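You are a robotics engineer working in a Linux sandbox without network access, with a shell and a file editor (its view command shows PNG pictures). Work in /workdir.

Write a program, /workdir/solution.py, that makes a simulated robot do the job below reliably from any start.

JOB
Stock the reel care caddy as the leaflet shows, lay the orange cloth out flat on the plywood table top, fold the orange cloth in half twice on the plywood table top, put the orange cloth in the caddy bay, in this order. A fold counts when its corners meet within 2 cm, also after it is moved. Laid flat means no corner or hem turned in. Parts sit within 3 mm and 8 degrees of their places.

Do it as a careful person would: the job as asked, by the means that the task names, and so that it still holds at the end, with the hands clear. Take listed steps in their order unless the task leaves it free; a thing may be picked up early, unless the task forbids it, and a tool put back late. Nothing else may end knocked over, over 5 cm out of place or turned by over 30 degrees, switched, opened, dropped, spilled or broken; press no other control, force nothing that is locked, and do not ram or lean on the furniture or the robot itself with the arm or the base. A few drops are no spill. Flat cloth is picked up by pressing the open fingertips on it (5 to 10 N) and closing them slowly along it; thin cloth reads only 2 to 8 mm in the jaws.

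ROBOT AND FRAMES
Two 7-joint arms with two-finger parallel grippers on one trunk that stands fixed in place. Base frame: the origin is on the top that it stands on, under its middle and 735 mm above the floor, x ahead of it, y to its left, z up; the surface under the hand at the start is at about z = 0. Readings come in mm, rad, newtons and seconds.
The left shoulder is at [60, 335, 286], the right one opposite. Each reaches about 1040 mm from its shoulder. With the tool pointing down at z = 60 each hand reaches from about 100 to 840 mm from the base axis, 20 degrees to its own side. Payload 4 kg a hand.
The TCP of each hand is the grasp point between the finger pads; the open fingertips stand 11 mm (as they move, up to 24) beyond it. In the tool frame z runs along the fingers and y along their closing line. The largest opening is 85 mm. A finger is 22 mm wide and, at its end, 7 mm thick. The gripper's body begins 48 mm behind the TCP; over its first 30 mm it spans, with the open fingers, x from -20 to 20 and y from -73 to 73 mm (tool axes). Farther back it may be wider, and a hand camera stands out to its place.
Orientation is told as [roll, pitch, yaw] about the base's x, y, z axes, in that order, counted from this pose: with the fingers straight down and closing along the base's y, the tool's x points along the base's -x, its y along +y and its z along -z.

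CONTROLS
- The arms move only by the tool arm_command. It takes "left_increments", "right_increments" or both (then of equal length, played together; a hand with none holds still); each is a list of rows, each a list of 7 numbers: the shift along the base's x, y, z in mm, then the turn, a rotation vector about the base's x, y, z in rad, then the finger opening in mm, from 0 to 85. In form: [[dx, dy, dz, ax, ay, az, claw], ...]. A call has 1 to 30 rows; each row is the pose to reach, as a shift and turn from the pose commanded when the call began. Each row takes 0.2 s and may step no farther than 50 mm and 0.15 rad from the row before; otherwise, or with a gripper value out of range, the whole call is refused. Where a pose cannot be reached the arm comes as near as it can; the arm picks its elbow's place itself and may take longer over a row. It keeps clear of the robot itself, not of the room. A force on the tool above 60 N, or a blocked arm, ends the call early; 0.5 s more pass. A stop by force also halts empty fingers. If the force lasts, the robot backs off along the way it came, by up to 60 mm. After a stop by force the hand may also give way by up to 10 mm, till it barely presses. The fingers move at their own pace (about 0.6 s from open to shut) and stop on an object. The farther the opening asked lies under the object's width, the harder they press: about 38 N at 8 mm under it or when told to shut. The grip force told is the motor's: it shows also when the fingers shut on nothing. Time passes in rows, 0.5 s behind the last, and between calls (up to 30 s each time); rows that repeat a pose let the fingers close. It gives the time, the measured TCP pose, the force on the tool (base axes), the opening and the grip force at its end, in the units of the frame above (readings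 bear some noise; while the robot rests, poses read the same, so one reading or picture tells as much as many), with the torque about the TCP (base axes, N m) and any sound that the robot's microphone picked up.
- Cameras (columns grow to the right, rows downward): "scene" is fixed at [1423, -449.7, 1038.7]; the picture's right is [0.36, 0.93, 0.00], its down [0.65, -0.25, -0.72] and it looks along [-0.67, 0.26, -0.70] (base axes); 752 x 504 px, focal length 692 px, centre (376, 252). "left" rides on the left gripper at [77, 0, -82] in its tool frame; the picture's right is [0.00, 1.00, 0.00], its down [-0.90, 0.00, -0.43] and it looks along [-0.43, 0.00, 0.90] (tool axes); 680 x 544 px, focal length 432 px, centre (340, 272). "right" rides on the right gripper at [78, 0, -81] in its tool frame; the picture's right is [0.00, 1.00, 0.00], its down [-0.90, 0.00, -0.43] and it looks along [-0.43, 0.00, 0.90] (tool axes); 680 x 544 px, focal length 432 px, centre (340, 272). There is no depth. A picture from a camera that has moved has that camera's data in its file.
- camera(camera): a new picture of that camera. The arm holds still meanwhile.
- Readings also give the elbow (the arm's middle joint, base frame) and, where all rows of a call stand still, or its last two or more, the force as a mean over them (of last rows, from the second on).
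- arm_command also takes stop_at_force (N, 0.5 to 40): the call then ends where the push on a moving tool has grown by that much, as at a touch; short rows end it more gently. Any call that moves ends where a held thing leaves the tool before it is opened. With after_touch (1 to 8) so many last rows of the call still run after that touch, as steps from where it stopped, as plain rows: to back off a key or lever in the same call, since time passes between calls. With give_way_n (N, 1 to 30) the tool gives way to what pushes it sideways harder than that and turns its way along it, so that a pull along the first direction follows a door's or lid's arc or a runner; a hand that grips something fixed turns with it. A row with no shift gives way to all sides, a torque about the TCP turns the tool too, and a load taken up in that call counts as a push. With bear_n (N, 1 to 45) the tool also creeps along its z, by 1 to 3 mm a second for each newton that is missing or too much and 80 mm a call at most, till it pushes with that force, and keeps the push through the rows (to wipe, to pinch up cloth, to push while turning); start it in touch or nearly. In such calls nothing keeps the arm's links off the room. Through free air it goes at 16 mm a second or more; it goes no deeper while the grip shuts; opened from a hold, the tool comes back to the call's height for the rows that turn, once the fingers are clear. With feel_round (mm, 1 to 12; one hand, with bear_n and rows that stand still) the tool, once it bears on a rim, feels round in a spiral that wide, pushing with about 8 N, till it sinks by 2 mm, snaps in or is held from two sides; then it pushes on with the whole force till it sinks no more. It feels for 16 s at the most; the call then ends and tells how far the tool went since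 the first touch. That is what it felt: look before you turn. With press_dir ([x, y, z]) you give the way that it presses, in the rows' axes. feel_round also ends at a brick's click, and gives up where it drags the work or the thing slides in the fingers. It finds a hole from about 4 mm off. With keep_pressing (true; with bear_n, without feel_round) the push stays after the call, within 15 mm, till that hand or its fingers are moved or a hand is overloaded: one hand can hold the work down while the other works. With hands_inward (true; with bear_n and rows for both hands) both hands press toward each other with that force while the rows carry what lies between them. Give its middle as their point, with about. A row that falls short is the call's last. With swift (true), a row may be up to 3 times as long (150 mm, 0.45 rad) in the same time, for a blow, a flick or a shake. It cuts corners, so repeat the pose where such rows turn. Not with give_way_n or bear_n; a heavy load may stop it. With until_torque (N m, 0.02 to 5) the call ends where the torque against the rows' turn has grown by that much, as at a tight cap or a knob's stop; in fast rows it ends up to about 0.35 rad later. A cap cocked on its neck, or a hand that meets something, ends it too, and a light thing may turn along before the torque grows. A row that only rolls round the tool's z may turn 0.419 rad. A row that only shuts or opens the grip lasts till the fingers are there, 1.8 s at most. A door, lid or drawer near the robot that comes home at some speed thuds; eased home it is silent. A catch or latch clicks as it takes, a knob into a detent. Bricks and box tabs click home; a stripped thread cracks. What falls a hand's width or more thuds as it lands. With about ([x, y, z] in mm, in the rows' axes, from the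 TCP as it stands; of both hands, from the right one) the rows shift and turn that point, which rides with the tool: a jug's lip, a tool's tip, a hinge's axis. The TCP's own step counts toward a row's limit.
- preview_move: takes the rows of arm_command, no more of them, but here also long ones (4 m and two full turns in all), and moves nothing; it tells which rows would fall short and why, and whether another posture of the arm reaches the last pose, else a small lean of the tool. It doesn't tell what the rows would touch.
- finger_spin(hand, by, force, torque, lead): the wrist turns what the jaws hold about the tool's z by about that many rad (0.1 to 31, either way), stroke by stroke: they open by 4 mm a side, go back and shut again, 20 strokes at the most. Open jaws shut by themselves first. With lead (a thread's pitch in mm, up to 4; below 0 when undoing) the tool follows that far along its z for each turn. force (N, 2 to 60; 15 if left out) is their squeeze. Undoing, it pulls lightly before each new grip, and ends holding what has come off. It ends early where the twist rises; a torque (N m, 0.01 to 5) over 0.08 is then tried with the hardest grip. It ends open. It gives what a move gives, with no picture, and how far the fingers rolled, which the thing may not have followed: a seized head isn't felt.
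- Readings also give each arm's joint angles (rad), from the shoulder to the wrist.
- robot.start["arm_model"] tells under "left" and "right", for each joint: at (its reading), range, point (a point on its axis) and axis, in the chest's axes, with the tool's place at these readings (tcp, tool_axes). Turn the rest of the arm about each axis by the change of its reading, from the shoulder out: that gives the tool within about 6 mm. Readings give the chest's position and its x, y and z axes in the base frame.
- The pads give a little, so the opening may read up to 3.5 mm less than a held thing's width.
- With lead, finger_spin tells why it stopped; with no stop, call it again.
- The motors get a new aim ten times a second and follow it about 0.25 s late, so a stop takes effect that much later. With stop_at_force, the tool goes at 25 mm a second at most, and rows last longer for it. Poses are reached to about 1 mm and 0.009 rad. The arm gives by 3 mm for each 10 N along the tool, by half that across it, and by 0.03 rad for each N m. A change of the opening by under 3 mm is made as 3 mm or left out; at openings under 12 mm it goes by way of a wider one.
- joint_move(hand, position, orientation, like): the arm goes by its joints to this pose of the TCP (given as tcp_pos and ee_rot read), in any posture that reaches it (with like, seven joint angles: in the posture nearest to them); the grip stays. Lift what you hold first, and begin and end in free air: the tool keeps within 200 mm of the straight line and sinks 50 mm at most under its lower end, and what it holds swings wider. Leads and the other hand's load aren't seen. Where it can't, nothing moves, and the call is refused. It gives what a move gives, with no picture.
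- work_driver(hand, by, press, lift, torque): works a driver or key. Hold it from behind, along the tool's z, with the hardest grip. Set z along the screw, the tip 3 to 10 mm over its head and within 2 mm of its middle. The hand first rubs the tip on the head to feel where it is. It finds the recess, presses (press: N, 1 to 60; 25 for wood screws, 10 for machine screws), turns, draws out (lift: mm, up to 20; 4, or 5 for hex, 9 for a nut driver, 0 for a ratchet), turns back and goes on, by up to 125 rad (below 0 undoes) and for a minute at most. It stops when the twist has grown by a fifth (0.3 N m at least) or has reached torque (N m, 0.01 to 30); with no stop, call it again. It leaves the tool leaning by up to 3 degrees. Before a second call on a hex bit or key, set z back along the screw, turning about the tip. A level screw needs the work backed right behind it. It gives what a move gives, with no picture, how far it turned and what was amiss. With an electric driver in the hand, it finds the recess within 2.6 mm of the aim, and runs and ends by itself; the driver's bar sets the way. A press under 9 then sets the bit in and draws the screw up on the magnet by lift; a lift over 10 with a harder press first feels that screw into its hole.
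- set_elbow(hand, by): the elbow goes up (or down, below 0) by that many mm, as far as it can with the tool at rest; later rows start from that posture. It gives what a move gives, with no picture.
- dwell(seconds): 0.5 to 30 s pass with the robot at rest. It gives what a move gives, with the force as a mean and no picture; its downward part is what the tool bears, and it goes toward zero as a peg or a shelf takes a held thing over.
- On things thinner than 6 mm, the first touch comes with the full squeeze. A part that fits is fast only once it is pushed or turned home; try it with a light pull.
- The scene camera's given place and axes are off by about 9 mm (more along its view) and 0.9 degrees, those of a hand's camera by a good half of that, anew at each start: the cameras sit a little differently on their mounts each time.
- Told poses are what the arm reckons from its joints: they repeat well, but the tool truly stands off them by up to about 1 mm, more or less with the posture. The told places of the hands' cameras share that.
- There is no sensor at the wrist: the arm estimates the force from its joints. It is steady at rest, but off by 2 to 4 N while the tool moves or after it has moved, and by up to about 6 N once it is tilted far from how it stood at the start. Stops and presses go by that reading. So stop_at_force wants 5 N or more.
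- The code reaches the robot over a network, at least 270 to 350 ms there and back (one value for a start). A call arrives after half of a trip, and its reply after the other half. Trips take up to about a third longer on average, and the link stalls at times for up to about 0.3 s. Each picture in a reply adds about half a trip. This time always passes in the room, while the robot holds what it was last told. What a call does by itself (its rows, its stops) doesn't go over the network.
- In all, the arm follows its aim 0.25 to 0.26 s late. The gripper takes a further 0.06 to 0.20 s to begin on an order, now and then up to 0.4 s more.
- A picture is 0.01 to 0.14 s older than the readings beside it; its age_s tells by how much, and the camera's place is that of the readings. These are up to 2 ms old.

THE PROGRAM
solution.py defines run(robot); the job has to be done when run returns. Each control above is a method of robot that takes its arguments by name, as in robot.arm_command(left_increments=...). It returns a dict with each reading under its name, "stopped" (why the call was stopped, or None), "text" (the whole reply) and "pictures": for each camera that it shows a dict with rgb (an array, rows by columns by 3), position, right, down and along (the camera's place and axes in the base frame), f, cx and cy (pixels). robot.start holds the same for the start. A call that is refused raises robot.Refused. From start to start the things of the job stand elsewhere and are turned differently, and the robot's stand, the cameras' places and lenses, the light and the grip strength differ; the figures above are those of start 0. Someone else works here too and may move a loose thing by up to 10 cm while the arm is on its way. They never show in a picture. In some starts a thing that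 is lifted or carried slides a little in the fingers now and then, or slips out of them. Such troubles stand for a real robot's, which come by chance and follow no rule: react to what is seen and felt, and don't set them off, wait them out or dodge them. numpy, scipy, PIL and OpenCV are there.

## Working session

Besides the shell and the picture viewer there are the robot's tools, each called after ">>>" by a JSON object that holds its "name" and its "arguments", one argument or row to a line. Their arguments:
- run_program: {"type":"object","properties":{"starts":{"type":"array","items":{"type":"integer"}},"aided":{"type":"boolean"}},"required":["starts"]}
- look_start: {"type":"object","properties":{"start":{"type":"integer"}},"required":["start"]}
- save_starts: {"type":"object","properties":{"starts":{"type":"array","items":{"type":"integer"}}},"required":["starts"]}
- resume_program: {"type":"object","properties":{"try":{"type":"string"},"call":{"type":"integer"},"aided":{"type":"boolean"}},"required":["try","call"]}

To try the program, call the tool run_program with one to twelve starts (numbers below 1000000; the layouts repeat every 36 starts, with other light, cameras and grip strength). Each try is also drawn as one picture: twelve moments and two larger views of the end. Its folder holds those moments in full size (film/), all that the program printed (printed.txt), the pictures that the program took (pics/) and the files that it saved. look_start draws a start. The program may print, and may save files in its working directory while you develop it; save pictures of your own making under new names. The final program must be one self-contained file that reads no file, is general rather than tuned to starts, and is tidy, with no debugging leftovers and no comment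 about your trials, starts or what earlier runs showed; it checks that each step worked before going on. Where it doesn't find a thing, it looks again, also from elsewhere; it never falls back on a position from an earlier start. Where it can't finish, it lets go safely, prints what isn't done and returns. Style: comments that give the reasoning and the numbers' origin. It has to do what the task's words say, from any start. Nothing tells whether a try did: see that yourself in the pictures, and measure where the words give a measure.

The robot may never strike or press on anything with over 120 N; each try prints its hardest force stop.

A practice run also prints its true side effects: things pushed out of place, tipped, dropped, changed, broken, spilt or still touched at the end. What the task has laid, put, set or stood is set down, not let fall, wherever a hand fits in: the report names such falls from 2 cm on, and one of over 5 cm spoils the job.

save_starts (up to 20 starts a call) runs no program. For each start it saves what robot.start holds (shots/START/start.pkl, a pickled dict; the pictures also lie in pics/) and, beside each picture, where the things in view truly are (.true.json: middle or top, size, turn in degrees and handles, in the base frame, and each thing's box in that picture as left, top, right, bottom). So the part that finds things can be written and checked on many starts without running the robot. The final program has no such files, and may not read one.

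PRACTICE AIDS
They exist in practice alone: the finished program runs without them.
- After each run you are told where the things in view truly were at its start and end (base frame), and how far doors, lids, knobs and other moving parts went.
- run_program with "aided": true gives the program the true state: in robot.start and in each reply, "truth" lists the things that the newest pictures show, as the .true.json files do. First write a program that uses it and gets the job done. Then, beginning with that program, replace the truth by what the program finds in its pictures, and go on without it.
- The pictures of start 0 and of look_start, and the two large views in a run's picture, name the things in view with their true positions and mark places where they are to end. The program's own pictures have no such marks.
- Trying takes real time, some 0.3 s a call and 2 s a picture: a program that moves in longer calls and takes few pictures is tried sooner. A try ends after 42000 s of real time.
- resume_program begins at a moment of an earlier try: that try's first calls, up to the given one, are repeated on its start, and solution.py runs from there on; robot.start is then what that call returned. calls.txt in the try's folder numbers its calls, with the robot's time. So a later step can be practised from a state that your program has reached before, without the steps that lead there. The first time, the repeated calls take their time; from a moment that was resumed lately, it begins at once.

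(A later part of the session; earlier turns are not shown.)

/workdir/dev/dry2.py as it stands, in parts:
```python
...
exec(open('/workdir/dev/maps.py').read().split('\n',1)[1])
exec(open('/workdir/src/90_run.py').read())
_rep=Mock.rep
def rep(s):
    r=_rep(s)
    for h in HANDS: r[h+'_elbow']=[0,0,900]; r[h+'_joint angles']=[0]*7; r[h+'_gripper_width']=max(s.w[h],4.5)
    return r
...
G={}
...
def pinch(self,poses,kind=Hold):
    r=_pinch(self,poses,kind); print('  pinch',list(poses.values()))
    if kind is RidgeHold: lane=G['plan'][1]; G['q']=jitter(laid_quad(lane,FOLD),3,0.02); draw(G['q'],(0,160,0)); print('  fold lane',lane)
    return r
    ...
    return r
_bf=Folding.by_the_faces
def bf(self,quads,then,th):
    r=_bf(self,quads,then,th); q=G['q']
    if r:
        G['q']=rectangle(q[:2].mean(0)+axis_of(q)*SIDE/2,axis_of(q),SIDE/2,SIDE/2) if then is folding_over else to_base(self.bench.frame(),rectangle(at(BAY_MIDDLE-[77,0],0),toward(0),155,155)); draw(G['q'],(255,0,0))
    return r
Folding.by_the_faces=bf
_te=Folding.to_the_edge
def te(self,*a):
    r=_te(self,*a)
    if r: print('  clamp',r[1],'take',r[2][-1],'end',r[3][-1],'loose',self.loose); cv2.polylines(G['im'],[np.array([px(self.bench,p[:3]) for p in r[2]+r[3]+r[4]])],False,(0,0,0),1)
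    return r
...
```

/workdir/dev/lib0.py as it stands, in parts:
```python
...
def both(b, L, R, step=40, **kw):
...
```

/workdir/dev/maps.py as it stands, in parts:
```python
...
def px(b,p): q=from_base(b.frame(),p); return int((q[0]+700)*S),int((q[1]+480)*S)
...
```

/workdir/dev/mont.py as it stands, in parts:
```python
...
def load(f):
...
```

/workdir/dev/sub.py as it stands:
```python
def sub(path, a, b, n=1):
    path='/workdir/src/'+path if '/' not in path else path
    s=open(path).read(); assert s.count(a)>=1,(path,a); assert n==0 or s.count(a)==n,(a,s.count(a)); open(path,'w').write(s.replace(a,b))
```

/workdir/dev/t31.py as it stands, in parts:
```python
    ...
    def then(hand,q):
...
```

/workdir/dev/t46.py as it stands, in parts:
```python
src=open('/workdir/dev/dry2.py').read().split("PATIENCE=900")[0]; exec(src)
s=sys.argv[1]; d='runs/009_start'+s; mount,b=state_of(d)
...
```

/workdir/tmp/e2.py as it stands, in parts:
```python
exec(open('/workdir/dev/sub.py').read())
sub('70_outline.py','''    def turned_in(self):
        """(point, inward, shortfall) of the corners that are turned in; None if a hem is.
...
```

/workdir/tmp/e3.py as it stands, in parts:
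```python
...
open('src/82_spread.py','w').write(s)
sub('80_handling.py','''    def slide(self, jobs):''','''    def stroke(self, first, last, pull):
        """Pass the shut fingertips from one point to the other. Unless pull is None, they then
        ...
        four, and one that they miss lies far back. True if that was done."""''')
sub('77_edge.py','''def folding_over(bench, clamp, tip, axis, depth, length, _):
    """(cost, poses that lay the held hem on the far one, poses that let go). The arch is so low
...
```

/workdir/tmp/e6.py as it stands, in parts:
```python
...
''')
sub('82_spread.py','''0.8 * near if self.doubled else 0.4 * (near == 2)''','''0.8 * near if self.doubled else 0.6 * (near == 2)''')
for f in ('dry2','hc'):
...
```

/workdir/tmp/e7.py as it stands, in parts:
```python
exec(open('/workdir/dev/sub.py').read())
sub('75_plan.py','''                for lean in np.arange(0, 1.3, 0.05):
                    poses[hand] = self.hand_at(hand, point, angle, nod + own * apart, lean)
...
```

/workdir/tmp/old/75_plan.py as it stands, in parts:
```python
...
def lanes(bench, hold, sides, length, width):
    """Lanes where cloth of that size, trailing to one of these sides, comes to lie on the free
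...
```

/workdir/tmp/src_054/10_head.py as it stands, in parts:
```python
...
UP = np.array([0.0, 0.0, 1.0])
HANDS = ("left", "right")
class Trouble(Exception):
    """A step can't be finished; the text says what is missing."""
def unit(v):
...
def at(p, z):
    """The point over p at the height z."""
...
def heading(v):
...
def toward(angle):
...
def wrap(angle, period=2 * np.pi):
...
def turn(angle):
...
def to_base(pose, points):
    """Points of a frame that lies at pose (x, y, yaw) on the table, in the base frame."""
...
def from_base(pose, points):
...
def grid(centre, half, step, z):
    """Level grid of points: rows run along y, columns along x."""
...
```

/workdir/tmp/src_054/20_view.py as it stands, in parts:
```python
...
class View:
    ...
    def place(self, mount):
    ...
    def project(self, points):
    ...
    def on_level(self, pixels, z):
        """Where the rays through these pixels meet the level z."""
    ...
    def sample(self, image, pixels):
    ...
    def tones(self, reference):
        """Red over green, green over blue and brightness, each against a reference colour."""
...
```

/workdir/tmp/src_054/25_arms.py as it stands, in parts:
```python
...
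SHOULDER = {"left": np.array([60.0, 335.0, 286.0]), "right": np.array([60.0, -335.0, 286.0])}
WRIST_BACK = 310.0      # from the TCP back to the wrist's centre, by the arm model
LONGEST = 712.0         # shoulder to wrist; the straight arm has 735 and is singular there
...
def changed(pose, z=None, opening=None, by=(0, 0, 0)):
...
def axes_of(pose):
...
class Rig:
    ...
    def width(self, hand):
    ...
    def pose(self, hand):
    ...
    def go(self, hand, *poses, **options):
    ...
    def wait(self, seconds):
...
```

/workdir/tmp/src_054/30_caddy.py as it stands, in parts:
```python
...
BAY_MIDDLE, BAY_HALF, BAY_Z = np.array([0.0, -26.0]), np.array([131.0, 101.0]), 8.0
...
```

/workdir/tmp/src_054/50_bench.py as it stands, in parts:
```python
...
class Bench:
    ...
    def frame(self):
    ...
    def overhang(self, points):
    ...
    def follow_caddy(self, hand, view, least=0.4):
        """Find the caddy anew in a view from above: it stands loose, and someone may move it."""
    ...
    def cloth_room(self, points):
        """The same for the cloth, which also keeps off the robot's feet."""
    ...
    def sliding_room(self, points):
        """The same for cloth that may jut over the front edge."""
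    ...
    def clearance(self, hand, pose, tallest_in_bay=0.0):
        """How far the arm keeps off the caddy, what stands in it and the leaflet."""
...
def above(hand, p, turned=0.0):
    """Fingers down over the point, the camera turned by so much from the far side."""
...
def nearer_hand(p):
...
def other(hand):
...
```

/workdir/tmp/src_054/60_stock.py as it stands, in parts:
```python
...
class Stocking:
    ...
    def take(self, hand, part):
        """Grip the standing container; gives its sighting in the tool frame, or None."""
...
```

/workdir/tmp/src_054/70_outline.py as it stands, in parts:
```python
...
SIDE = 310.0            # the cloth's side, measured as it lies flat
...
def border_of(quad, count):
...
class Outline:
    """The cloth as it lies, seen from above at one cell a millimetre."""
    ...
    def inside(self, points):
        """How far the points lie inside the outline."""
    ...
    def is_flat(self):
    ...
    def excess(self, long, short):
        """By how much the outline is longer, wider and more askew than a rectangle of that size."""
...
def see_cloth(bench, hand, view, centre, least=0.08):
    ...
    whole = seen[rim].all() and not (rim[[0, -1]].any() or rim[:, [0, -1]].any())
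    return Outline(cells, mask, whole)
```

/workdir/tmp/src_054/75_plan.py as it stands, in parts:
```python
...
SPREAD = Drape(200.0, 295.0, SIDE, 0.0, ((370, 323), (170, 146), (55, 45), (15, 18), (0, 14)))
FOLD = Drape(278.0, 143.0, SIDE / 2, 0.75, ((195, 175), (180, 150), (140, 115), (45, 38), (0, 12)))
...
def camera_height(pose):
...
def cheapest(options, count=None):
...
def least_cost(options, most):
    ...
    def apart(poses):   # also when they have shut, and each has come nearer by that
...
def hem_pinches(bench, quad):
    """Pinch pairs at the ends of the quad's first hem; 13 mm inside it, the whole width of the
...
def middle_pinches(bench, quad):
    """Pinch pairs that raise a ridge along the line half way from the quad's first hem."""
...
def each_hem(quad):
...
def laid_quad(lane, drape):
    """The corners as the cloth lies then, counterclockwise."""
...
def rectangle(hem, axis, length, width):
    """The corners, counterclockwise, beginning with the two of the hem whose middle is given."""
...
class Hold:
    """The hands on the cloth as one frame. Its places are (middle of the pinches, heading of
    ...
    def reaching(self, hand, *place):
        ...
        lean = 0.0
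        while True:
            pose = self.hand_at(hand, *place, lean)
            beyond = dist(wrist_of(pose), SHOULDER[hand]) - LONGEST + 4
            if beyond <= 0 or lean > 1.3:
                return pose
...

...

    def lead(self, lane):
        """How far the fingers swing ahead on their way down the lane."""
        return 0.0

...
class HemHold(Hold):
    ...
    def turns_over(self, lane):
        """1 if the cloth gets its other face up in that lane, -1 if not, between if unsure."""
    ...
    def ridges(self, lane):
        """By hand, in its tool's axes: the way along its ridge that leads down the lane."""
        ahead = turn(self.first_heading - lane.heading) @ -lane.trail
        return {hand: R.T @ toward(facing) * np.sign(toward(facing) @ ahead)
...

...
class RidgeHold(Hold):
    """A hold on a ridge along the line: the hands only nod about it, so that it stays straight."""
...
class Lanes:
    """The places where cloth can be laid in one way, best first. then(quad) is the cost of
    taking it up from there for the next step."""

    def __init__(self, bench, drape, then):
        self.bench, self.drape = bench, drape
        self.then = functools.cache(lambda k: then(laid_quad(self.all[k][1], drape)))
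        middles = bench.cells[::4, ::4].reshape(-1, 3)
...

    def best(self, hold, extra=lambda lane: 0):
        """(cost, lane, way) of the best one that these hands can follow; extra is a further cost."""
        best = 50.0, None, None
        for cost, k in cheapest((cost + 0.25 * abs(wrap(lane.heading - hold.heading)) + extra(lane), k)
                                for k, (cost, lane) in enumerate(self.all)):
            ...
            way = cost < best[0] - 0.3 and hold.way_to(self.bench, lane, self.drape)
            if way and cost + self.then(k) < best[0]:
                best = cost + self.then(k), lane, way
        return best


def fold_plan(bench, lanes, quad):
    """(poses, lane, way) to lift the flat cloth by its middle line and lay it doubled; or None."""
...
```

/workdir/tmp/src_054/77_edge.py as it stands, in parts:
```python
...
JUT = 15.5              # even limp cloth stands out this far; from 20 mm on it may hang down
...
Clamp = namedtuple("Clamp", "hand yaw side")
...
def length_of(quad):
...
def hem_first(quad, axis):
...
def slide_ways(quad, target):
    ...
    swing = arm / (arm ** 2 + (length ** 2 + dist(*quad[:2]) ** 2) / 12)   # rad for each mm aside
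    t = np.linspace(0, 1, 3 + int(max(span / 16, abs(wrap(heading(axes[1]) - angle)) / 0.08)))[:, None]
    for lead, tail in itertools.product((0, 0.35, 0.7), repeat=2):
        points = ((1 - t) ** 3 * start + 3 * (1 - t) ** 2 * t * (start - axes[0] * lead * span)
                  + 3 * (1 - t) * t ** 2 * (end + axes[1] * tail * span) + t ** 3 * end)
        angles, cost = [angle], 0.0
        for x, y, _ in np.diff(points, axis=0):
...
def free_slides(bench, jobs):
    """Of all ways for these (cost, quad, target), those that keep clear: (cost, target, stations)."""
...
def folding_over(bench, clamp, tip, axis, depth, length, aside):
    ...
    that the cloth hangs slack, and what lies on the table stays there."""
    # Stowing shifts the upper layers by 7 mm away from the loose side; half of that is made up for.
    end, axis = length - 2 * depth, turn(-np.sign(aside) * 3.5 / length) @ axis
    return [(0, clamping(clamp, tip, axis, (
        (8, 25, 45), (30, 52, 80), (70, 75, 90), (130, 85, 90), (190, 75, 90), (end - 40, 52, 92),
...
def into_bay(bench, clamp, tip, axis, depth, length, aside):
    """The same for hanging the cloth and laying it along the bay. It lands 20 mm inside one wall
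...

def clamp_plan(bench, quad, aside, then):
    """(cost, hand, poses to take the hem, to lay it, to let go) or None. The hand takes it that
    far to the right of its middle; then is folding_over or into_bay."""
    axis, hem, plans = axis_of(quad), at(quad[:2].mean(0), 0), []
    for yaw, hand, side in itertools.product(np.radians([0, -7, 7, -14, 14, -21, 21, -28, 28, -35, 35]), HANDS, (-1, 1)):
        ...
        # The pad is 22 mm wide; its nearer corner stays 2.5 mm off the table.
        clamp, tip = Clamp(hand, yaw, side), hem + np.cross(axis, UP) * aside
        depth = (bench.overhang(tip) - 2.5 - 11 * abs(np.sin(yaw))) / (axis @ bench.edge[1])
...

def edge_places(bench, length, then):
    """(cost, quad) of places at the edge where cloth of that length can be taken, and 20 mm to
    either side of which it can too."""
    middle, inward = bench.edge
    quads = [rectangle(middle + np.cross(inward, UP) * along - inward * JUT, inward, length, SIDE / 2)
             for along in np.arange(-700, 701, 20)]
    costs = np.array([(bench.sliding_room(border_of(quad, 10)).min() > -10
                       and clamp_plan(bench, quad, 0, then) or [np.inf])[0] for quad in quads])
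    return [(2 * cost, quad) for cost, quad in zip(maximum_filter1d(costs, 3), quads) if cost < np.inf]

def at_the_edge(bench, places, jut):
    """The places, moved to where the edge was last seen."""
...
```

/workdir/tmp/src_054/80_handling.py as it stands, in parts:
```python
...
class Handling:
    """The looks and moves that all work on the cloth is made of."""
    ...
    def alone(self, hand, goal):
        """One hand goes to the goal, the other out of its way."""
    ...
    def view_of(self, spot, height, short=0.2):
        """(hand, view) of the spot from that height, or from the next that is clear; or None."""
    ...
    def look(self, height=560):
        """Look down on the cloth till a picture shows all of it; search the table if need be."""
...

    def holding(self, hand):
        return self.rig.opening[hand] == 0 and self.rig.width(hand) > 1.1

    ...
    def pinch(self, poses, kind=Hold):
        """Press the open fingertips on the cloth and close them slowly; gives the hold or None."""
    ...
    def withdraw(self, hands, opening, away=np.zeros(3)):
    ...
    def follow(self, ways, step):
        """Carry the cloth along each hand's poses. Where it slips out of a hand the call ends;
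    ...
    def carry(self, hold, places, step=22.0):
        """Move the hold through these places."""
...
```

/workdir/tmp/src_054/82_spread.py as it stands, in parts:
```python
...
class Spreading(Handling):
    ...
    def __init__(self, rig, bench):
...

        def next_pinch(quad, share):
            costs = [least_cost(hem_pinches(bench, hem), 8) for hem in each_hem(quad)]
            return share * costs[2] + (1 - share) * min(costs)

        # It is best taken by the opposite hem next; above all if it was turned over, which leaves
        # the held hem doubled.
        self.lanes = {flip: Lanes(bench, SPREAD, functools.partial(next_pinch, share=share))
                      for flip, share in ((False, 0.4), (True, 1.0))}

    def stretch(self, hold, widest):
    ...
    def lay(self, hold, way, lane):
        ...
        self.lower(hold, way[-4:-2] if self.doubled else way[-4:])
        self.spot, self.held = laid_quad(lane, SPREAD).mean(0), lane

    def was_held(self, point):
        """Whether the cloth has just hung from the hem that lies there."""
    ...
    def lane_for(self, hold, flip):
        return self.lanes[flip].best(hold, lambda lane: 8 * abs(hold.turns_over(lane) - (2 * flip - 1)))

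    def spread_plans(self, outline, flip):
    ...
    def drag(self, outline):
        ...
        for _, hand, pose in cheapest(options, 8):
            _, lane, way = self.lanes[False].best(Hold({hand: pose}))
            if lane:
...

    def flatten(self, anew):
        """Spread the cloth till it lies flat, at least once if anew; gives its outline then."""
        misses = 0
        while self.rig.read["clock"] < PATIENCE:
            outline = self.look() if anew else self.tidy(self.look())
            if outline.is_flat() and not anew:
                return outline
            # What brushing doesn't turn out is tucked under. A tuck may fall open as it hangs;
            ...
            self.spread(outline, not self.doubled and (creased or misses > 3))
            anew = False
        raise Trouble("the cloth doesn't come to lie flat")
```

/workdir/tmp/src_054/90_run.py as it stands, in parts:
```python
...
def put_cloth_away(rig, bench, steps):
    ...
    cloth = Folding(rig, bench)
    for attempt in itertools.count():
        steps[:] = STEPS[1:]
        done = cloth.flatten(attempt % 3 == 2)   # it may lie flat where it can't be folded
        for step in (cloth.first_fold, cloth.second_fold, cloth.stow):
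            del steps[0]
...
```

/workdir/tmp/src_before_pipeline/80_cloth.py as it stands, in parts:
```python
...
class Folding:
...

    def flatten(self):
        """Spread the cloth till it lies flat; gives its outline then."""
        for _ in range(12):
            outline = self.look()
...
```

```bash
cd /workdir; cat > tmp/e8.py <<'E'
exec(open('/workdir/dev/sub.py').read())
# stereo
sub('70_outline.py', '''    return Outline(cells, mask, whole)

''', '''    return Outline(cells, mask, whole)


def curl_of(first, second, corner, inward):
    """How far the corner's tip stands over the cloth behind it, from two views side by side.
    Each lies at the level where its edges and its weave match in both."""
    pixels = first.project(to_base([*corner[:2], heading(inward)], grid((25, 0), (55, 25), 1, 2)))
    red = cv2.GaussianBlur(first.sample(first.tones(np.zeros(3)), pixels)[..., 0], (0, 0), 1)
    cloth = red > (np.percentile(red[:, :25], 25) + np.median(red[:, -25:])) / 2
    column = (cloth.sum(0) > 2).argmax()
    row = cloth[:, column] @ np.arange(len(cloth)) // max(cloth[:, column].sum(), 1)
    levels, matches = np.arange(-8, 35, 0.5), []
    a = first.sample(first.slopes[0], pixels)
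    for z in levels:
        b = second.sample(second.slopes[0], second.project(first.on_level(pixels, z)))
        ab, aa, bb = (cv2.GaussianBlur(product.sum(2), (0, 0), 3) for product in (a * b, a * a, b * b))
        match = ab / np.sqrt(aa * bb + 1e-12)
        matches.append((match[row, column], match[:, -25:].mean()))
    return np.subtract(*levels[np.argmax(matches, 0)])

''')
# lanes
sub('75_plan.py', '''    """The places where cloth can be laid in one way, best first. then(quad) is the cost of
    taking it up from there for the next step."""
''', '''    """The places where cloth can be laid in one way, best first. then(lane, purpose) is the cost
    of taking it up from there for the next step."""
''')
sub('75_plan.py', "functools.cache(lambda k: then(laid_quad(self.all[k][1], drape)))", "functools.cache(lambda k, purpose: then(self.all[k][1], purpose))")
sub('75_plan.py', '''    def best(self, hold, extra=lambda lane: 0):
        """(cost, lane, way) of the best one that these hands can follow; extra is a further cost."""
        best = 50.0, None, None
''', '''    def best(self, hold, purpose, extra=lambda lane: 0, most=50.0):
        """(cost, lane, way) of the best one that these hands can follow; extra is a further cost."""
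        best = most, None, None
''')
sub('75_plan.py', '''            if way and cost + self.then(k) < best[0]:
                best = cost + self.then(k), lane, way
''', '''            if way and cost + self.then(k, purpose) < best[0]:
                best = cost + self.then(k, purpose), lane, way
''')
sub('75_plan.py', '''    def lead(self, lane):
        """How far the fingers swing ahead''', '''    def turning(self, lane):
        """The matrix that turns the cloth from where it was pinched into that lane."""
        return turn(lane.heading - self.first_heading)

    def lead(self, lane):
        """How far the fingers swing ahead''')
sub('75_plan.py', "ahead = turn(self.first_heading - lane.heading) @ -lane.trail", "ahead = -lane.trail @ self.turning(lane)")
s=open('/workdir/src/75_plan.py').read(); i=s.index('def fold_plan(')
open('/workdir/src/75_plan.py','w').write(s[:i]+'''def fold_plan(bench, lanes, quad, risks, trailed, most):
    """(poses, lane, way, end) to lift the flat cloth by its middle line and lay it doubled, or None.

    end is the way along the lane's line to the hem that the second fold is to lay on top, and
    risks tells for each hem what speaks against that. The half that goes under is best not the
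    one that trailed in the last spread: its corners are apt to tuck in. The two risks together
    may be as great as most.
    """
    best, options = (40.0, None), []
    for hem, risk in zip(each_hem(quad), risks):
        pinches = middle_pinches(bench, np.roll(hem, 1, 0)) if risk <= most else []
        options += [(cost + risk, risk, axis_of(hem), poses) for cost, poses in pinches]
    for cost, risk, inward, poses in cheapest(options):
        hold = RidgeHold(poses)
        end = -np.sign(inward @ toward(hold.heading))

        def tucking(lane):
            extra = 3 - 3 * lane.trail @ hold.turning(lane) @ trailed
            return extra if risk + extra <= most else np.inf

        extra, lane, way = lanes.best(hold, end, tucking, best[0] - cost)
        if lane:
            best = cost + extra, (poses, lane, way, end * toward(lane.heading))
    return best[1]


def fold_places(bench, lanes, quad, risks, trailed, most):
    """(cost, quad) of nearby places from which the flat cloth can be folded, with some reach to spare."""
    shifts, leans = grid((0, 0), (240, 240), 6, 0).reshape(-1, 3), np.radians(np.arange(-42, 43, 7))
    middles, places = at(quad.mean(0), 0) + shifts, []
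    for turned in np.radians(np.arange(-30, 31, 7.5)):
        shape = (quad - quad.mean(0)) @ turn(turned).T
        room = bench.cloth_room(middles[:, None] + border_of(shape, 8)).min(1)
        for along in (axis_of(hem) for k, hem in enumerate(each_hem(shape)) if min(risks[k % 2::2]) <= most):
            wrists = (WRIST_BACK + 24) * (np.outer(np.cos(leans), UP) + np.outer(np.sin(leans), along))
            cost = (np.linalg.norm(shifts, axis=1) / 150 + 4 * abs(turned)
                    + np.maximum(25 - room, 0) / 10 + 100 * (room < 10))
            for hand, end in zip(HANDS, (-0.5, 0.5)):
                spare = LONGEST - np.linalg.norm(
                    middles[:, None] + along * end * FOLD.span + wrists - SHOULDER[hand], axis=2)
                cost += (2 * leans ** 2 + np.maximum(20 - spare, 0) / 8 + 100 * (spare < 4)).min(1)
            places += [(cost.min(), middles[cost.argmin()] + shape)] * bool(cost.min() < 6)
    return list(itertools.islice((place for place in cheapest(places, 6)
                                  if fold_plan(bench, lanes, place[1], risks, trailed, most)), 2))

''')
# slides
sub('77_edge.py', '''    t = np.linspace(0, 1, 3 + int(max(span / 16, abs(wrap(heading(axes[1]) - angle)) / 0.08)))[:, None]
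    for lead, tail in itertools.product((0, 0.35, 0.7), repeat=2):
        points = ((1 - t) ** 3 * start + 3 * (1 - t) ** 2 * t * (start - axes[0] * lead * span)
                  + 3 * (1 - t) * t ** 2 * (end + axes[1] * tail * span) + t ** 3 * end)
''', '''    turned = abs(wrap(heading(axes[1]) - angle))
    t = np.linspace(0, 1, 3 + int(max(span / 16, turned / 0.08)))[:, None]
    shares = 0, 0.35, 0.7
    for lead, tail, bulge in itertools.product(shares, shares, (0, -0.7, -0.35, 0.35, 0.7)[:5 if turned > 1 else 1]):
        aside = np.cross(UP, end - start) * bulge
        points = ((1 - t) ** 3 * start + 3 * (1 - t) ** 2 * t * (start - axes[0] * lead * span + aside)
                  + 3 * (1 - t) * t ** 2 * (end + axes[1] * tail * span + aside) + t ** 3 * end)
''')
sub('77_edge.py', '''    # Stowing shifts the upper layers by 7 mm away from the loose side; half of that is made up for.
    end, axis = length - 2 * depth, turn(-np.sign(aside) * 3.5 / length) @ axis
''', '''    # Stowing shifts the upper layers by 7 mm away from the loose side; most of that is made up for.
    end, axis = length + 2 - 2 * depth, turn(-np.sign(aside) * 5 / length) @ axis
''')
sub('77_edge.py', '''def clamp_plan(bench, quad, aside, then):
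    """(cost, hand, poses to take the hem, to lay it, to let go) or None. The hand takes it that
    far to the right of its middle; then is folding_over or into_bay."""
''', '''def gauging(bench, clamp, tip, axis, depth, length, aside):
    """The same for a hem that is only gauged. Pads that are turned would cover less of it."""
    return [(10 * clamp.yaw ** 2, [], [])] * (abs(clamp.yaw) < 0.3)


def clamp_plan(bench, quad, aside, then):
    """(cost, hand, poses to take the hem, to lay it, to let go) or None. The hand takes it that
    far to the right of its middle; then is one of the three functions above."""
''')
sub('77_edge.py', "clamp, tip = Clamp(hand, yaw, side), hem + np.cross(axis, UP) * aside", "clamp, tip = Clamp(hand, yaw, side), hem + unit(at(quad[1] - quad[0], 0)) * aside")
sub('77_edge.py', '''def edge_places(bench, length, then):
    """(cost, quad) of places at the edge where cloth of that length can be taken, and 20 mm to
    either side of which it can too."""
''', '''def edge_places(bench, length, *clamps):
    """(cost, quad) of places at the edge where cloth of that length can be taken in each of these
    ways (aside, then), and 20 mm to either side of which it can too."""
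''')
sub('77_edge.py', '''    costs = np.array([(bench.sliding_room(border_of(quad, 10)).min() > -10
                       and clamp_plan(bench, quad, 0, then) or [np.inf])[0] for quad in quads])
''', '''    costs = np.array([0 if bench.sliding_room(border_of(quad, 10)).min() > -10 else np.inf for quad in quads])
    for clamp in clamps:
        for k in np.flatnonzero(costs < np.inf):
            costs[k] += (clamp_plan(bench, quads[k], *clamp) or [np.inf])[0]
''')
sub('80_handling.py', '''    def holding(self, hand):
''', '''    def curls(self, quad):
        """How far each corner's tip curls up, by two close views 60 mm apart."""
        rig, curls = self.rig, np.zeros(4)
        for k, corner in enumerate(quad):
            inward = unit(quad.mean(0) - corner)
            seen = self.view_of(corner + 20 * inward, 240, 0.1)
            if seen:
                hand, first = seen
                here = rig.pose(hand)
                rig.go(hand, max((changed(here, by=at(axes_of(here)[:, 1], 0) * aside) for aside in (-60, 60)),
                                 key=lambda pose: self.bench.clearance(hand, pose)))
                curls[k] = curl_of(first, rig.look(hand), corner, inward)
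        return curls

    def holding(self, hand):
''')
# spreading
sub('82_spread.py', '''        def next_pinch(quad, share):
            costs = [least_cost(hem_pinches(bench, hem), 8) for hem in each_hem(quad)]
            return share * costs[2] + (1 - share) * min(costs)

        # It is best taken by the opposite hem next; above all if it was turned over, which leaves
        # the held hem doubled.
        self.lanes = {flip: Lanes(bench, SPREAD, functools.partial(next_pinch, share=share))
                      for flip, share in ((False, 0.4), (True, 1.0))}
''', '''        self.wanted = np.zeros(3)   # from its middle toward a hem that is to lie at one side

        def next_pinch(lane, flip):
            # It is best taken by the opposite hem next; above all if it was turned over, which
            # leaves the held hem doubled.
            costs = [least_cost(hem_pinches(bench, hem), 8) for hem in each_hem(laid_quad(lane, SPREAD))]
            return costs[2] if flip else 0.4 * costs[2] + 0.6 * min(costs)

        self.lanes = Lanes(bench, SPREAD, next_pinch)
''')
sub('82_spread.py', '''        return self.lanes[flip].best(hold, lambda lane: 8 * abs(hold.turns_over(lane) - (2 * flip - 1)))
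''', '''        return self.lanes.best(hold, flip, lambda lane: 8 * abs(hold.turns_over(lane) - (2 * flip - 1))
                               + 12 * (hold.turning(lane) @ self.wanted)[0] ** 2)
''')
sub('82_spread.py', "self.lanes[False].best(Hold({hand: pose}))", "self.lanes.best(Hold({hand: pose}), False)")
sub('82_spread.py', '''        self.spot, self.held = laid_quad(lane, SPREAD).mean(0), lane
''', '''        self.spot, self.held = laid_quad(lane, SPREAD).mean(0), lane
        self.wanted = hold.turning(lane) @ self.wanted * (not self.doubled)
''')
sub('82_spread.py', '''    def flatten(self, anew):
        """Spread the cloth till it lies flat, at least once if anew; gives its outline then."""
''', '''    def flatten(self):
        """Spread the cloth till it lies flat; gives its outline then."""
''')
sub('82_spread.py', '''            outline = self.look() if anew else self.tidy(self.look())
            if outline.is_flat() and not anew:
''', '''            outline = self.tidy(self.look())
            if outline.is_flat():
''')
sub('82_spread.py', "            anew = False\n", "")
sub('90_run.py', '''    for attempt in itertools.count():
        steps[:] = STEPS[1:]
        done = cloth.flatten(attempt % 3 == 2)   # it may lie flat where it can't be folded
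''', '''    while True:
        steps[:] = STEPS[1:]
        done = cloth.flatten()
''')
E
python3 tmp/e8.py
cat > src/85_fold.py <<'E'

# ------------------------------------------------------- folding and stowing the cloth

GAUGED = 18.0           # the pads reach this far into the loose corner, along both its hems


def well_folded(outline, length, most=12):
    """Layers that lie apart make the outline larger than the folded cloth, or askew; a pleat that
    hides a corner dents it. A good fold is 3 mm over size, since its layers stand off the table."""
    return (np.abs(outline.excess(length, SIDE / 2) - [2, 2, 2, 2, 0]).max() < most
            and outline.inside(border_of(outline.quad(), 50)).min() > -10)


class Folding(Spreading):
    """Folds the flat cloth twice and lays it in the bay."""

    def __init__(self, rig, bench):
        super().__init__(rig, bench)
        self.loose = None     # from the folded cloth's middle toward its loose corners
        self.end = None       # the same toward the end that the second fold lays on top
        self.refusals = 0     # how often it lay flat, but not so that a fold was likely to hold
        for u in (200, 0, 400, -200):
            if bench.edge is None:
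                self.view_of(to_base(bench.frame(), (u, -300, 0)), 440)
        if bench.edge is None:
            raise Trouble("the table's edge wasn't found")
        self.places = edge_places(bench, SIDE, (0, folding_over))

        def next_slide(lane, end):
            quad = hem_first(laid_quad(lane, FOLD), -end * toward(lane.heading))
            return least_cost(itertools.islice(free_slides(
                bench, [(cost, quad, place) for cost, place in self.places[::2]]), 1), 30)

        self.fold_lanes = Lanes(bench, FOLD, next_slide)

    def ready_to_fold(self, outline):
        """A plan for the first fold, after sliding the cloth in reach; or None, after spreading it anew.

        Corners keep their curl, however hard they are pressed. That does no harm under two layers,
        but at the end that comes on top, a curl of over 6 mm stands up or tucks in.
        """
        quad, curls = outline.quad(), self.curls(outline.quad())
        risks = [2 * max(*np.roll(curls, k)[:2] - 3.5, 0) for k in range(4)]
        terms = risks, self.held.trail if self.held else np.zeros(3), 5 + 3 * self.refusals
        for _ in range(3):
            plan = fold_plan(self.bench, self.fold_lanes, quad, *terms)
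            if plan:
                return plan
            places = fold_places(self.bench, self.fold_lanes, quad, *terms)
            if not self.slide([(cost, *hems) for cost, place in places
                               for hems in zip(each_hem(quad), each_hem(place))]):
                break
            outline = self.look()
            quad = hem_first(outline.quad(), axis_of(quad))
            if not outline.is_flat():
                break
        # Its best hem is brought to one side; if there is none, the curls are turned down.
        flip = min(risks) > terms[2]
        self.refusals += 1
        self.wanted = axis_of(each_hem(quad)[np.argmin(risks)]) * (not flip)
        self.spread(self.look(), flip)
        return None

    def first_fold(self, outline):
        """Lift the cloth by its middle line, so that its halves hang face to face, and lay it
        down so. Gives the outline of the folded cloth, or None."""
        plan = self.ready_to_fold(outline)
        hold = plan and self.pinch(plan[0], RidgeHold)
        if not hold:
            return None
        _, lane, way, self.end = plan
        # A corner that curls the wrong way may be tucked under at first; the drag bends it back.
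        for rise in (way[:-4], way[-2:-6:-1]):
            self.carry(hold, rise, 25)
            self.lower(hold, way[-4:])
        self.withdraw(HANDS, 14, -32 * lane.trail)
        self.spot, self.held, self.wanted = laid_quad(lane, FOLD).mean(0), lane, np.zeros(3)
        self.loose, self.doubled, self.refusals = lane.trail, True, self.refusals // 2
        outline = self.look(400)
        return outline if well_folded(outline, SIDE) else None

    def to_the_edge(self, quad, places, jut, clamps):
        """Slide the cloth to one of these places, where the quad's first hem juts over the table's
        edge. Gives its quad then and a plan for each clamp (aside, then) on that hem; or None."""
        bench, length = self.bench, length_of(quad)
        for _ in range(6):
            jobs = [(cost, quad, target) for cost, target in at_the_edge(bench, places, jut)]
            # Where no hand can turn it all the way, it is first drawn nearer.
            slid = self.slide(jobs) or self.slide([(cost, quad, quad + (target - quad).mean(0) / 2)
                                                   for cost, quad, target in jobs])
            if slid is None:
                break
            self.loose = turn(slid[1]) @ self.loose
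            quad = hem_first(self.look(360).quad(), axis_of(slid[0]))
            axis = axis_of(quad)
            quad[:2] -= axis * max(length - length_of(quad) - 3, 0)   # what hangs down doesn't show
            juts = bench.overhang(quad[:2])
            if abs(juts.mean() - jut) < 3 and np.ptp(juts) < 15:
                plans = [clamp_plan(bench, quad, *clamp) for clamp in clamps]
                if all(plans):
                    return quad, plans
        return None

    def loose_side(self, quad):
        """1 if the loose corners are at the right end of the quad's first hem, else -1."""
        return np.sign((quad[1] - quad[0]) @ self.loose)

    def take_hem(self, plan, thinnest, thickest=np.inf):
        """Close the pads on the hem and, if it reads that thick, lay it as planned; True then.
        The jaws read 2.4 on two layers, 3.1 on three, 4.0 on four and 4.7 on five."""
        rig, (_, hand, take, lay, leave) = self.rig, plan
        if not self.alone(hand, take[0]):
            return False
        rig.go(hand, *take[1:-1])
        if rig.go(hand, take[-1], stop_at_force=10):   # the reckoned force jumps at times
            rig.go(hand, take[-1], stop_at_force=10)
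        rig.go(hand, *(changed(rig.pose(hand), opening=opening) for opening in (34, 20, 0, 0)))
        right = thinnest < rig.width(hand) < thickest
        if right and lay:
            self.follow({hand: lay[:-5]}, 18)
            rig.wait(0.5)   # till it hangs still
            self.follow({hand: lay[-5:]}, 13)
            rig.go(hand, *leave, step=10)
        else:
            rig.go(hand, take[-1], *take[::-1], step=25)
        return right

    def second_fold(self, outline):
        """Lay one end of the strip on the other. Gives the outline of the folded cloth, or None."""
        quad = hem_first(outline.quad(), -self.end)
        # The loose corners stray least if the hand is a little nearer to them.
        clamps = [(13 * self.loose_side(quad), folding_over)]
        for jut in (JUT, JUT + 4):   # a layer that the pads miss lies farther back
            quad, plans = self.to_the_edge(quad, self.places, jut, clamps) or (None, None)
            if not plans:
                break
            if self.take_hem(plans[0], 1.8):
                self.spot = self.spot + self.bench.edge[1] * SIDE / 4
                outline = self.look(320)
                return outline if well_folded(outline, SIDE / 2) else None
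            quad = hem_first(self.look(360).quad(), axis_of(quad))
        return None

    def stow(self, outline):
        """Carry the cloth by the side where all four layers end, and lay it in the bay. No picture
        shows the inner corners: they meet if the pads find just four layers at the loose corner."""
        bench, quad = self.bench, hem_first(outline.quad(), -self.loose)
        self.loose = self.loose + bench.edge[1]
        seen = self.view_of(to_base(bench.frame(), (0, 40, 0)), 360)
        if seen:
            bench.follow_caddy(*seen, 0.24)   # the containers hide much of the rack now
        side = self.loose_side(quad)
        clamps = [(side * (SIDE / 4 + 11 - GAUGED), gauging), (side * 13, into_bay)]
        _, plans = self.to_the_edge(quad, edge_places(bench, SIDE / 2, *clamps), GAUGED + 1.5, clamps) or (None, None)
        if not (plans and self.take_hem(plans[0], 3.55, 4.45) and self.take_hem(plans[1], 3.55)):
            return False
        self.spot = to_base(bench.frame(), at(BAY_MIDDLE, 0))
        outline = self.look(320)
        local = from_base(bench.frame(), outline.border)[:, :2] - BAY_MIDDLE
        return (np.abs(local) < BAY_HALF + 6).all() and well_folded(outline, SIDE / 2, 19)

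E
cat > tmp/st.py <<'E'
exec(open('/workdir/dev/load.py').read())
d='runs/054_start18'
for (i,j),k in (((10,12),1),((39,41),1),((53,55),1),((6,8),1),((6,8),0),((6,8),2),((6,8),3)):
    a,p,b=view_of(d,i); c,_,_=view_of(d,j)
    own=np.array([t for t in p['truth'] if t['name']=='orange cloth'][0]['own_corners'],float)
    inward=unit(at(own.mean(0)-own[k],0)); tip=at(own[k],2)-inward*(8 if k==1 else 0); t=time.time()
    print(own[k,2],curl_of(a,c,tip,inward),time.time()-t)
E
python3 tmp/st.py; cat dev/mock.py | head -40
```

```text
21.0 12.0 0.06260561943054199
21.0 13.0 0.05743527412414551
21.0 13.5 0.05864429473876953
21.0 9.0 0.05602884292602539
1.0 -3.5 0.05672335624694824
1.0 -1.5 0.058921098709106445
1.0 -2.0 0.05631375312805176
exec(open('/workdir/dev/load.py').read())
class Mock:
    class Refused(Exception): pass
    def __init__(s):
        s.st = {}; s.clock = 0; s.n = 0; s.p = {h: parking(h)[:3].copy() for h in HANDS}; s.R = {h: axes_of(parking(h)) for h in HANDS}; s.w = dict.fromkeys(HANDS, 85.0); s.start = s.rep(); s.worst = []
    def rep(s):
        r = dict(stopped=None, clock=s.clock)
        for h in HANDS:
            r[h + '_tcp_pos'] = s.p[h].copy(); r[h + '_ee_rot'] = Rot.from_matrix(s.R[h] @ DOWN_AXES).as_euler('xyz'); r[h + '_gripper_width'] = max(s.w[h], 3); r[h + '_force'] = np.array([0, -3 * (1 if h == 'left' else -1), 0.]); r[h + '_grip_force'] = 30
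        return r
    def arm_command(s, **k):
        s.n += 1; n = 0
        far = len(k) > 2 and 'left_increments' in k and 'right_increments' in k and dist(*(s.p[h] + np.array(k[h + '_increments'][-1][:3]) for h in HANDS)) > 300
        for h in HANDS:
            rows = k.get(h + '_increments')
            if rows:
                rows = np.array(rows); n = len(rows); assert n <= 30
                prev = np.zeros(7)
                for r in rows:
                    assert dist(r[:3], prev[:3]) <= 50, (r, prev); assert (Rot.from_rotvec(r[3:6]) * Rot.from_rotvec(prev[3:6]).inv()).magnitude() <= 0.15, (r, prev); assert 0 <= r[6] <= 85; prev = r
                if 'stop_at_force' in k and len(k) > 2 and far: rows = rows[:max(1, n // 3)]
                s.p[h] = s.p[h] + rows[-1][:3]; s.R[h] = Rot.from_rotvec(rows[-1][3:6]).as_matrix() @ s.R[h]; s.w[h] = rows[-1][6]
        s.clock += 0.2 * n + 0.9; return s.rep()
    def dwell(s, seconds): s.clock += seconds + 0.4; return s.rep()
def polygon(q):
    cells = grid(np.mean(q, 0), (400, 400), 1.0, 2.0); m = np.zeros(cells.shape[:2], np.uint8); cv2.fillPoly(m, [np.round(np.array(q)[:, :2] - cells[0, 0, :2]).astype(np.int32)], 1); return Outline(cells, m > 0, True)
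```

```bash
cd /workdir; cat > tmp/e9.py <<'E'
exec(open('/workdir/dev/sub.py').read())
sub('77_edge.py', "hem + unit(at(quad[1] - quad[0], 0)) * aside", "hem + at(quad[1] - quad[0], 0) * aside / (SIDE / 2)")
sub('85_fold.py', "np.roll(curls, k)[:2] - 3.5", "np.roll(curls, k)[:2] - 2.5")
D='/workdir/dev/dry2.py'
sub(D, "max(s.w[h],4.5)", "max(s.w[h],4.0)")
sub(D, '''_bf=Folding.by_the_faces
def bf(self,quads,then,th):
    r=_bf(self,quads,then,th); q=G['q']
    if r:
        G['q']=rectangle(q[:2].mean(0)+axis_of(q)*SIDE/2,axis_of(q),SIDE/2,SIDE/2) if then is folding_over else''', '''def curls(self,quad):
    for c in quad: self.view_of(c+20*unit(quad.mean(0)-c),240,0.1); print('  curl view z %.0f'%camera_height(self.rig.pose(nearer_hand(c))),end='')
    pat=os.environ.get('BAD','').split(','); pat=pat[min(self.refusals,len(pat)-1)]
    names=[('n' if (c-quad.mean(0))[0]<0 else 'f')+('l' if (c-quad.mean(0))[1]>0 else 'r') for c in quad]
    r=np.array([13.0*(n in pat.split('+')) for n in names]); print('  curls',names,r); return r
Handling.curls=curls
_bf=Folding.take_hem
def bf(self,plan,*th):
    r=_bf(self,plan,*th); q=G['q']
    if r and plan[3]:
        G['q']=rectangle(q[:2].mean(0)+axis_of(q)*SIDE/2,axis_of(q),SIDE/2,SIDE/2) if th[0]<2 else''')
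sub(D, "Folding.by_the_faces=bf", "Folding.take_hem=bf")
sub(D, '''    if r: print('  clamp',r[1],'take',r[2][-1],'end',r[3][-1],'loose',self.loose); cv2.polylines(G['im'],[np.array([px(self.bench,p[:3]) for p in r[2]+r[3]+r[4]])],False,(0,0,0),1)''',
'''    for c in r[1] if r else []: print('  clamp %.1f'%c[0],c[1],'take',c[2][-1],'u %.0f'%from_base(self.bench.frame(),r[0][:2].mean(0))[0],'loose',self.loose); cv2.polylines(G['im'],[np.array([px(self.bench,p[:3]) for p in c[2]+c[3]+c[4]])],False,(0,0,0),1)''')
sub(D, "print('  fold lane',lane)", "print('  fold lane',lane,'end',G['plan'][3])")
sub(D, "print('  pinch',list(poses.values()))", "print('  pinch',*[p[:2].round() for p in poses.values()])")
E
python3 tmp/e9.py; (SEED=0 N=2 python3 dev/dry2.py 0 > tmp/m0.txt 2>&1 &  SEED=0 N=2 BAD=nr python3 dev/dry2.py 2 > tmp/m2.txt 2>&1; wait); cut -c1-200 tmp/m0.txt tmp/m2.txt
```

```text
== 0 [445.07  -2.46   0.  ]
  edge_places cpu 0.3 sim 0 
  __init__ cpu 0.6 sim 0 
  tidy cpu 0.0 sim 0 
  spread_plans cpu 5.4 sim 0 
  pinch [705.  46.] [ 728. -160.]
  laid Lane(middle=array([650., -50.,   0.]), heading=np.float64(-1.5707963267948966), trail=array([ 1.,  0., -0.])) False lead 0.25 awk 0.0
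  tidy cpu 0.3 sim 13 
  spread_plans cpu 2.9 sim 0 
  pinch [918.  77.] [ 923. -170.]
  laid Lane(middle=array([930., -70.,   0.]), heading=np.float64(-1.5707963267948966), trail=array([-1., -0.,  0.])) False lead 0.80 awk 0.6
  tidy cpu 0.0 sim 0 
  curl view z 240  curl view z 240  curl view z 240  curl view z 240  curls ['nl', 'nr', 'fr', 'fl'] [0. 0. 0. 0.]
  fold_plan cpu 0.2 sim 0 -> None
  fold_plan cpu 4.0 sim 0 
  fold_plan cpu 6.0 sim 0 
  fold_places cpu 10.4 sim 0 
  slide right 3 lean 0.00
  slid to [783.68 -74.22   0.  ] turn -0.00
  fold_plan cpu 1.5 sim 0 
  pinch [779.  72.] [ 784. -217.]
  fold lane Lane(middle=array([790., -50.,   0.]), heading=np.float64(-1.5707963267948966), trail=array([-1., -0.,  0.])) end [ 0. -1.  0.]
  first_fold cpu 12.7 sim 77 
  slide right 16 lean 0.00
  slid to [ 685.1  -262.93    0.  ] turn 0.05
  clamp 0.2 right take [ 661.26 -430.24    6.84   -0.22    0.37    1.32   50.  ] u 235 loose [-1.   -0.05  0.  ]
  second_fold cpu 0.4 sim 44 
Traceback (most recent call last):
  File "/workdir/dev/dry2.py", line 98, in <module>
    try: put_cloth_away(rig,b,steps)
         ~~~~~~~~~~~~~~^^^^^^^^^^^^^
  File "<string>", line 16, in put_cloth_away
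  File "/workdir/dev/dry2.py", line 16, in g
    t=time.process_time(); c=G['m'].clock; r=f(*a,**k); print('  %s cpu %.1f sim %.0f'%(name,time.process_time()-t,G['m'].clock-c), '-> None' if r is None and name[0]!='_' else ''); return r
                                             ~^^^^^^^^
  File "/workdir/src/85_fold.py", line 154, in stow
    _, plans = self.to_the_edge(quad, edge_places(bench, SIDE / 2, *clamps), GAUGED + 1.5, clamps) or (None, None)
                                      ~~~~~~~~~~~^^^^^^^^^^^^^^^^^^^^^^^^^^
  File "/workdir/dev/dry2.py", line 16, in g
    t=time.process_time(); c=G['m'].clock; r=f(*a,**k); print('  %s cpu %.1f sim %.0f'%(name,time.process_time()-t,G['m'].clock-c), '-> None' if r is None and name[0]!='_' else ''); return r
                                             ~^^^^^^^^
  File "/workdir/src/77_edge.py", line 177, in edge_places
    costs[k] += (clamp_plan(bench, quads[k], *clamp) or [np.inf])[0]
                 ~~~~~~~~~~^^^^^^^^^^^^^^^^^^^^^^^^^
  File "/workdir/src/77_edge.py", line 157, in clamp_plan
    for cost, lay, leave in then(bench, clamp, tip + axis * depth, axis, depth, length_of(quad), aside):
                            ~~~~^^^^^^^^^^^^^^^^^^^^^^^^^^^^^^^^^^^^^^^^^^^^^^^^^^^^^^^^^^^^^^^^^^^^^^^
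  File "/workdir/src/77_edge.py", line 142, in gauging
    return [(10 * clamp.yaw ** 2, [], [])] * (abs(clamp.yaw) < 0.3)
           ~~~~~~~~~~~~~~~~~~~~~~~~~~~~~~~~^~~~~~~~~~~~~~~~~~~~~~~~
TypeError: can't multiply sequence by non-int of type 'numpy.bool'
== 2 [444.99  -2.54  -0.  ]
  edge_places cpu 0.3 sim 0 
  __init__ cpu 0.6 sim 0 
  tidy cpu 0.0 sim 0 
  spread_plans cpu 5.4 sim 0 
  pinch [701.  45.] [ 728. -161.]
  laid Lane(middle=array([650., -30.,   0.]), heading=np.float64(-1.5707963267948966), trail=array([ 1.,  0., -0.])) False lead 0.25 awk 0.0
  tidy cpu 0.3 sim 13 
  spread_plans cpu 3.3 sim 0 
  pinch [918.  97.] [ 923. -150.]
  laid Lane(middle=array([930., -70.,   0.]), heading=np.float64(-1.5707963267948966), trail=array([-1., -0.,  0.])) False lead 0.80 awk 0.6
  tidy cpu 0.0 sim 0 
  curl view z 240  curl view z 240  curl view z 240  curl view z 240  curls ['nl', 'nr', 'fr', 'fl'] [ 0. 13.  0.  0.]
  fold_plan cpu 0.1 sim 0 -> None
  fold_plan cpu 3.7 sim 0 
  fold_plan cpu 2.9 sim 0 
  fold_places cpu 7.0 sim 0 
  slide right 3 lean 0.00
  slid to [783.68 -74.22   0.  ] turn -0.00
  fold_plan cpu 1.3 sim 0 
  pinch [779.  72.] [ 784. -217.]
  fold lane Lane(middle=array([790., -50.,   0.]), heading=np.float64(-1.5707963267948966), trail=array([-1., -0.,  0.])) end [-0.  1. -0.]
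  first_fold cpu 9.0 sim 77 
  slide right 41 lean 0.68
  slid to [ 744.53 -263.57    0.  ] turn -3.09
  clamp 1.1 right take [ 738.74 -430.82    6.09   -0.52    0.84    1.12   50.  ] u 296 loose [1.   0.05 0.  ]
  second_fold cpu 0.4 sim 59 
Traceback (most recent call last):
  File "/workdir/dev/dry2.py", line 98, in <module>
    try: put_cloth_away(rig,b,steps)
         ~~~~~~~~~~~~~~^^^^^^^^^^^^^
  File "<string>", line 16, in put_cloth_away
  File "/workdir/dev/dry2.py", line 16, in g
    t=time.process_time(); c=G['m'].clock; r=f(*a,**k); print('  %s cpu %.1f sim %.0f'%(name,time.process_time()-t,G['m'].clock-c), '-> None' if r is None and name[0]!='_' else ''); return r
                                             ~^^^^^^^^
  File "/workdir/src/85_fold.py", line 154, in stow
    _, plans = self.to_the_edge(quad, edge_places(bench, SIDE / 2, *clamps), GAUGED + 1.5, clamps) or (None, None)
                                      ~~~~~~~~~~~^^^^^^^^^^^^^^^^^^^^^^^^^^
  File "/workdir/dev/dry2.py", line 16, in g
    t=time.process_time(); c=G['m'].clock; r=f(*a,**k); print('  %s cpu %.1f sim %.0f'%(name,time.process_time()-t,G['m'].clock-c), '-> None' if r is None and name[0]!='_' else ''); return r
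                                             ~^^^^^^^^
  File "/workdir/src/77_edge.py", line 177, in edge_places
    costs[k] += (clamp_plan(bench, quads[k], *clamp) or [np.inf])[0]
                 ~~~~~~~~~~^^^^^^^^^^^^^^^^^^^^^^^^^
  File "/workdir/src/77_edge.py", line 157, in clamp_plan
    for cost, lay, leave in then(bench, clamp, tip + axis * depth, axis, depth, length_of(quad), aside):
                            ~~~~^^^^^^^^^^^^^^^^^^^^^^^^^^^^^^^^^^^^^^^^^^^^^^^^^^^^^^^^^^^^^^^^^^^^^^^
  File "/workdir/src/77_edge.py", line 142, in gauging
    return [(10 * clamp.yaw ** 2, [], [])] * (abs(clamp.yaw) < 0.3)
           ~~~~~~~~~~~~~~~~~~~~~~~~~~~~~~~~^~~~~~~~~~~~~~~~~~~~~~~~
TypeError: can't multiply sequence by non-int of type 'numpy.bool'
```

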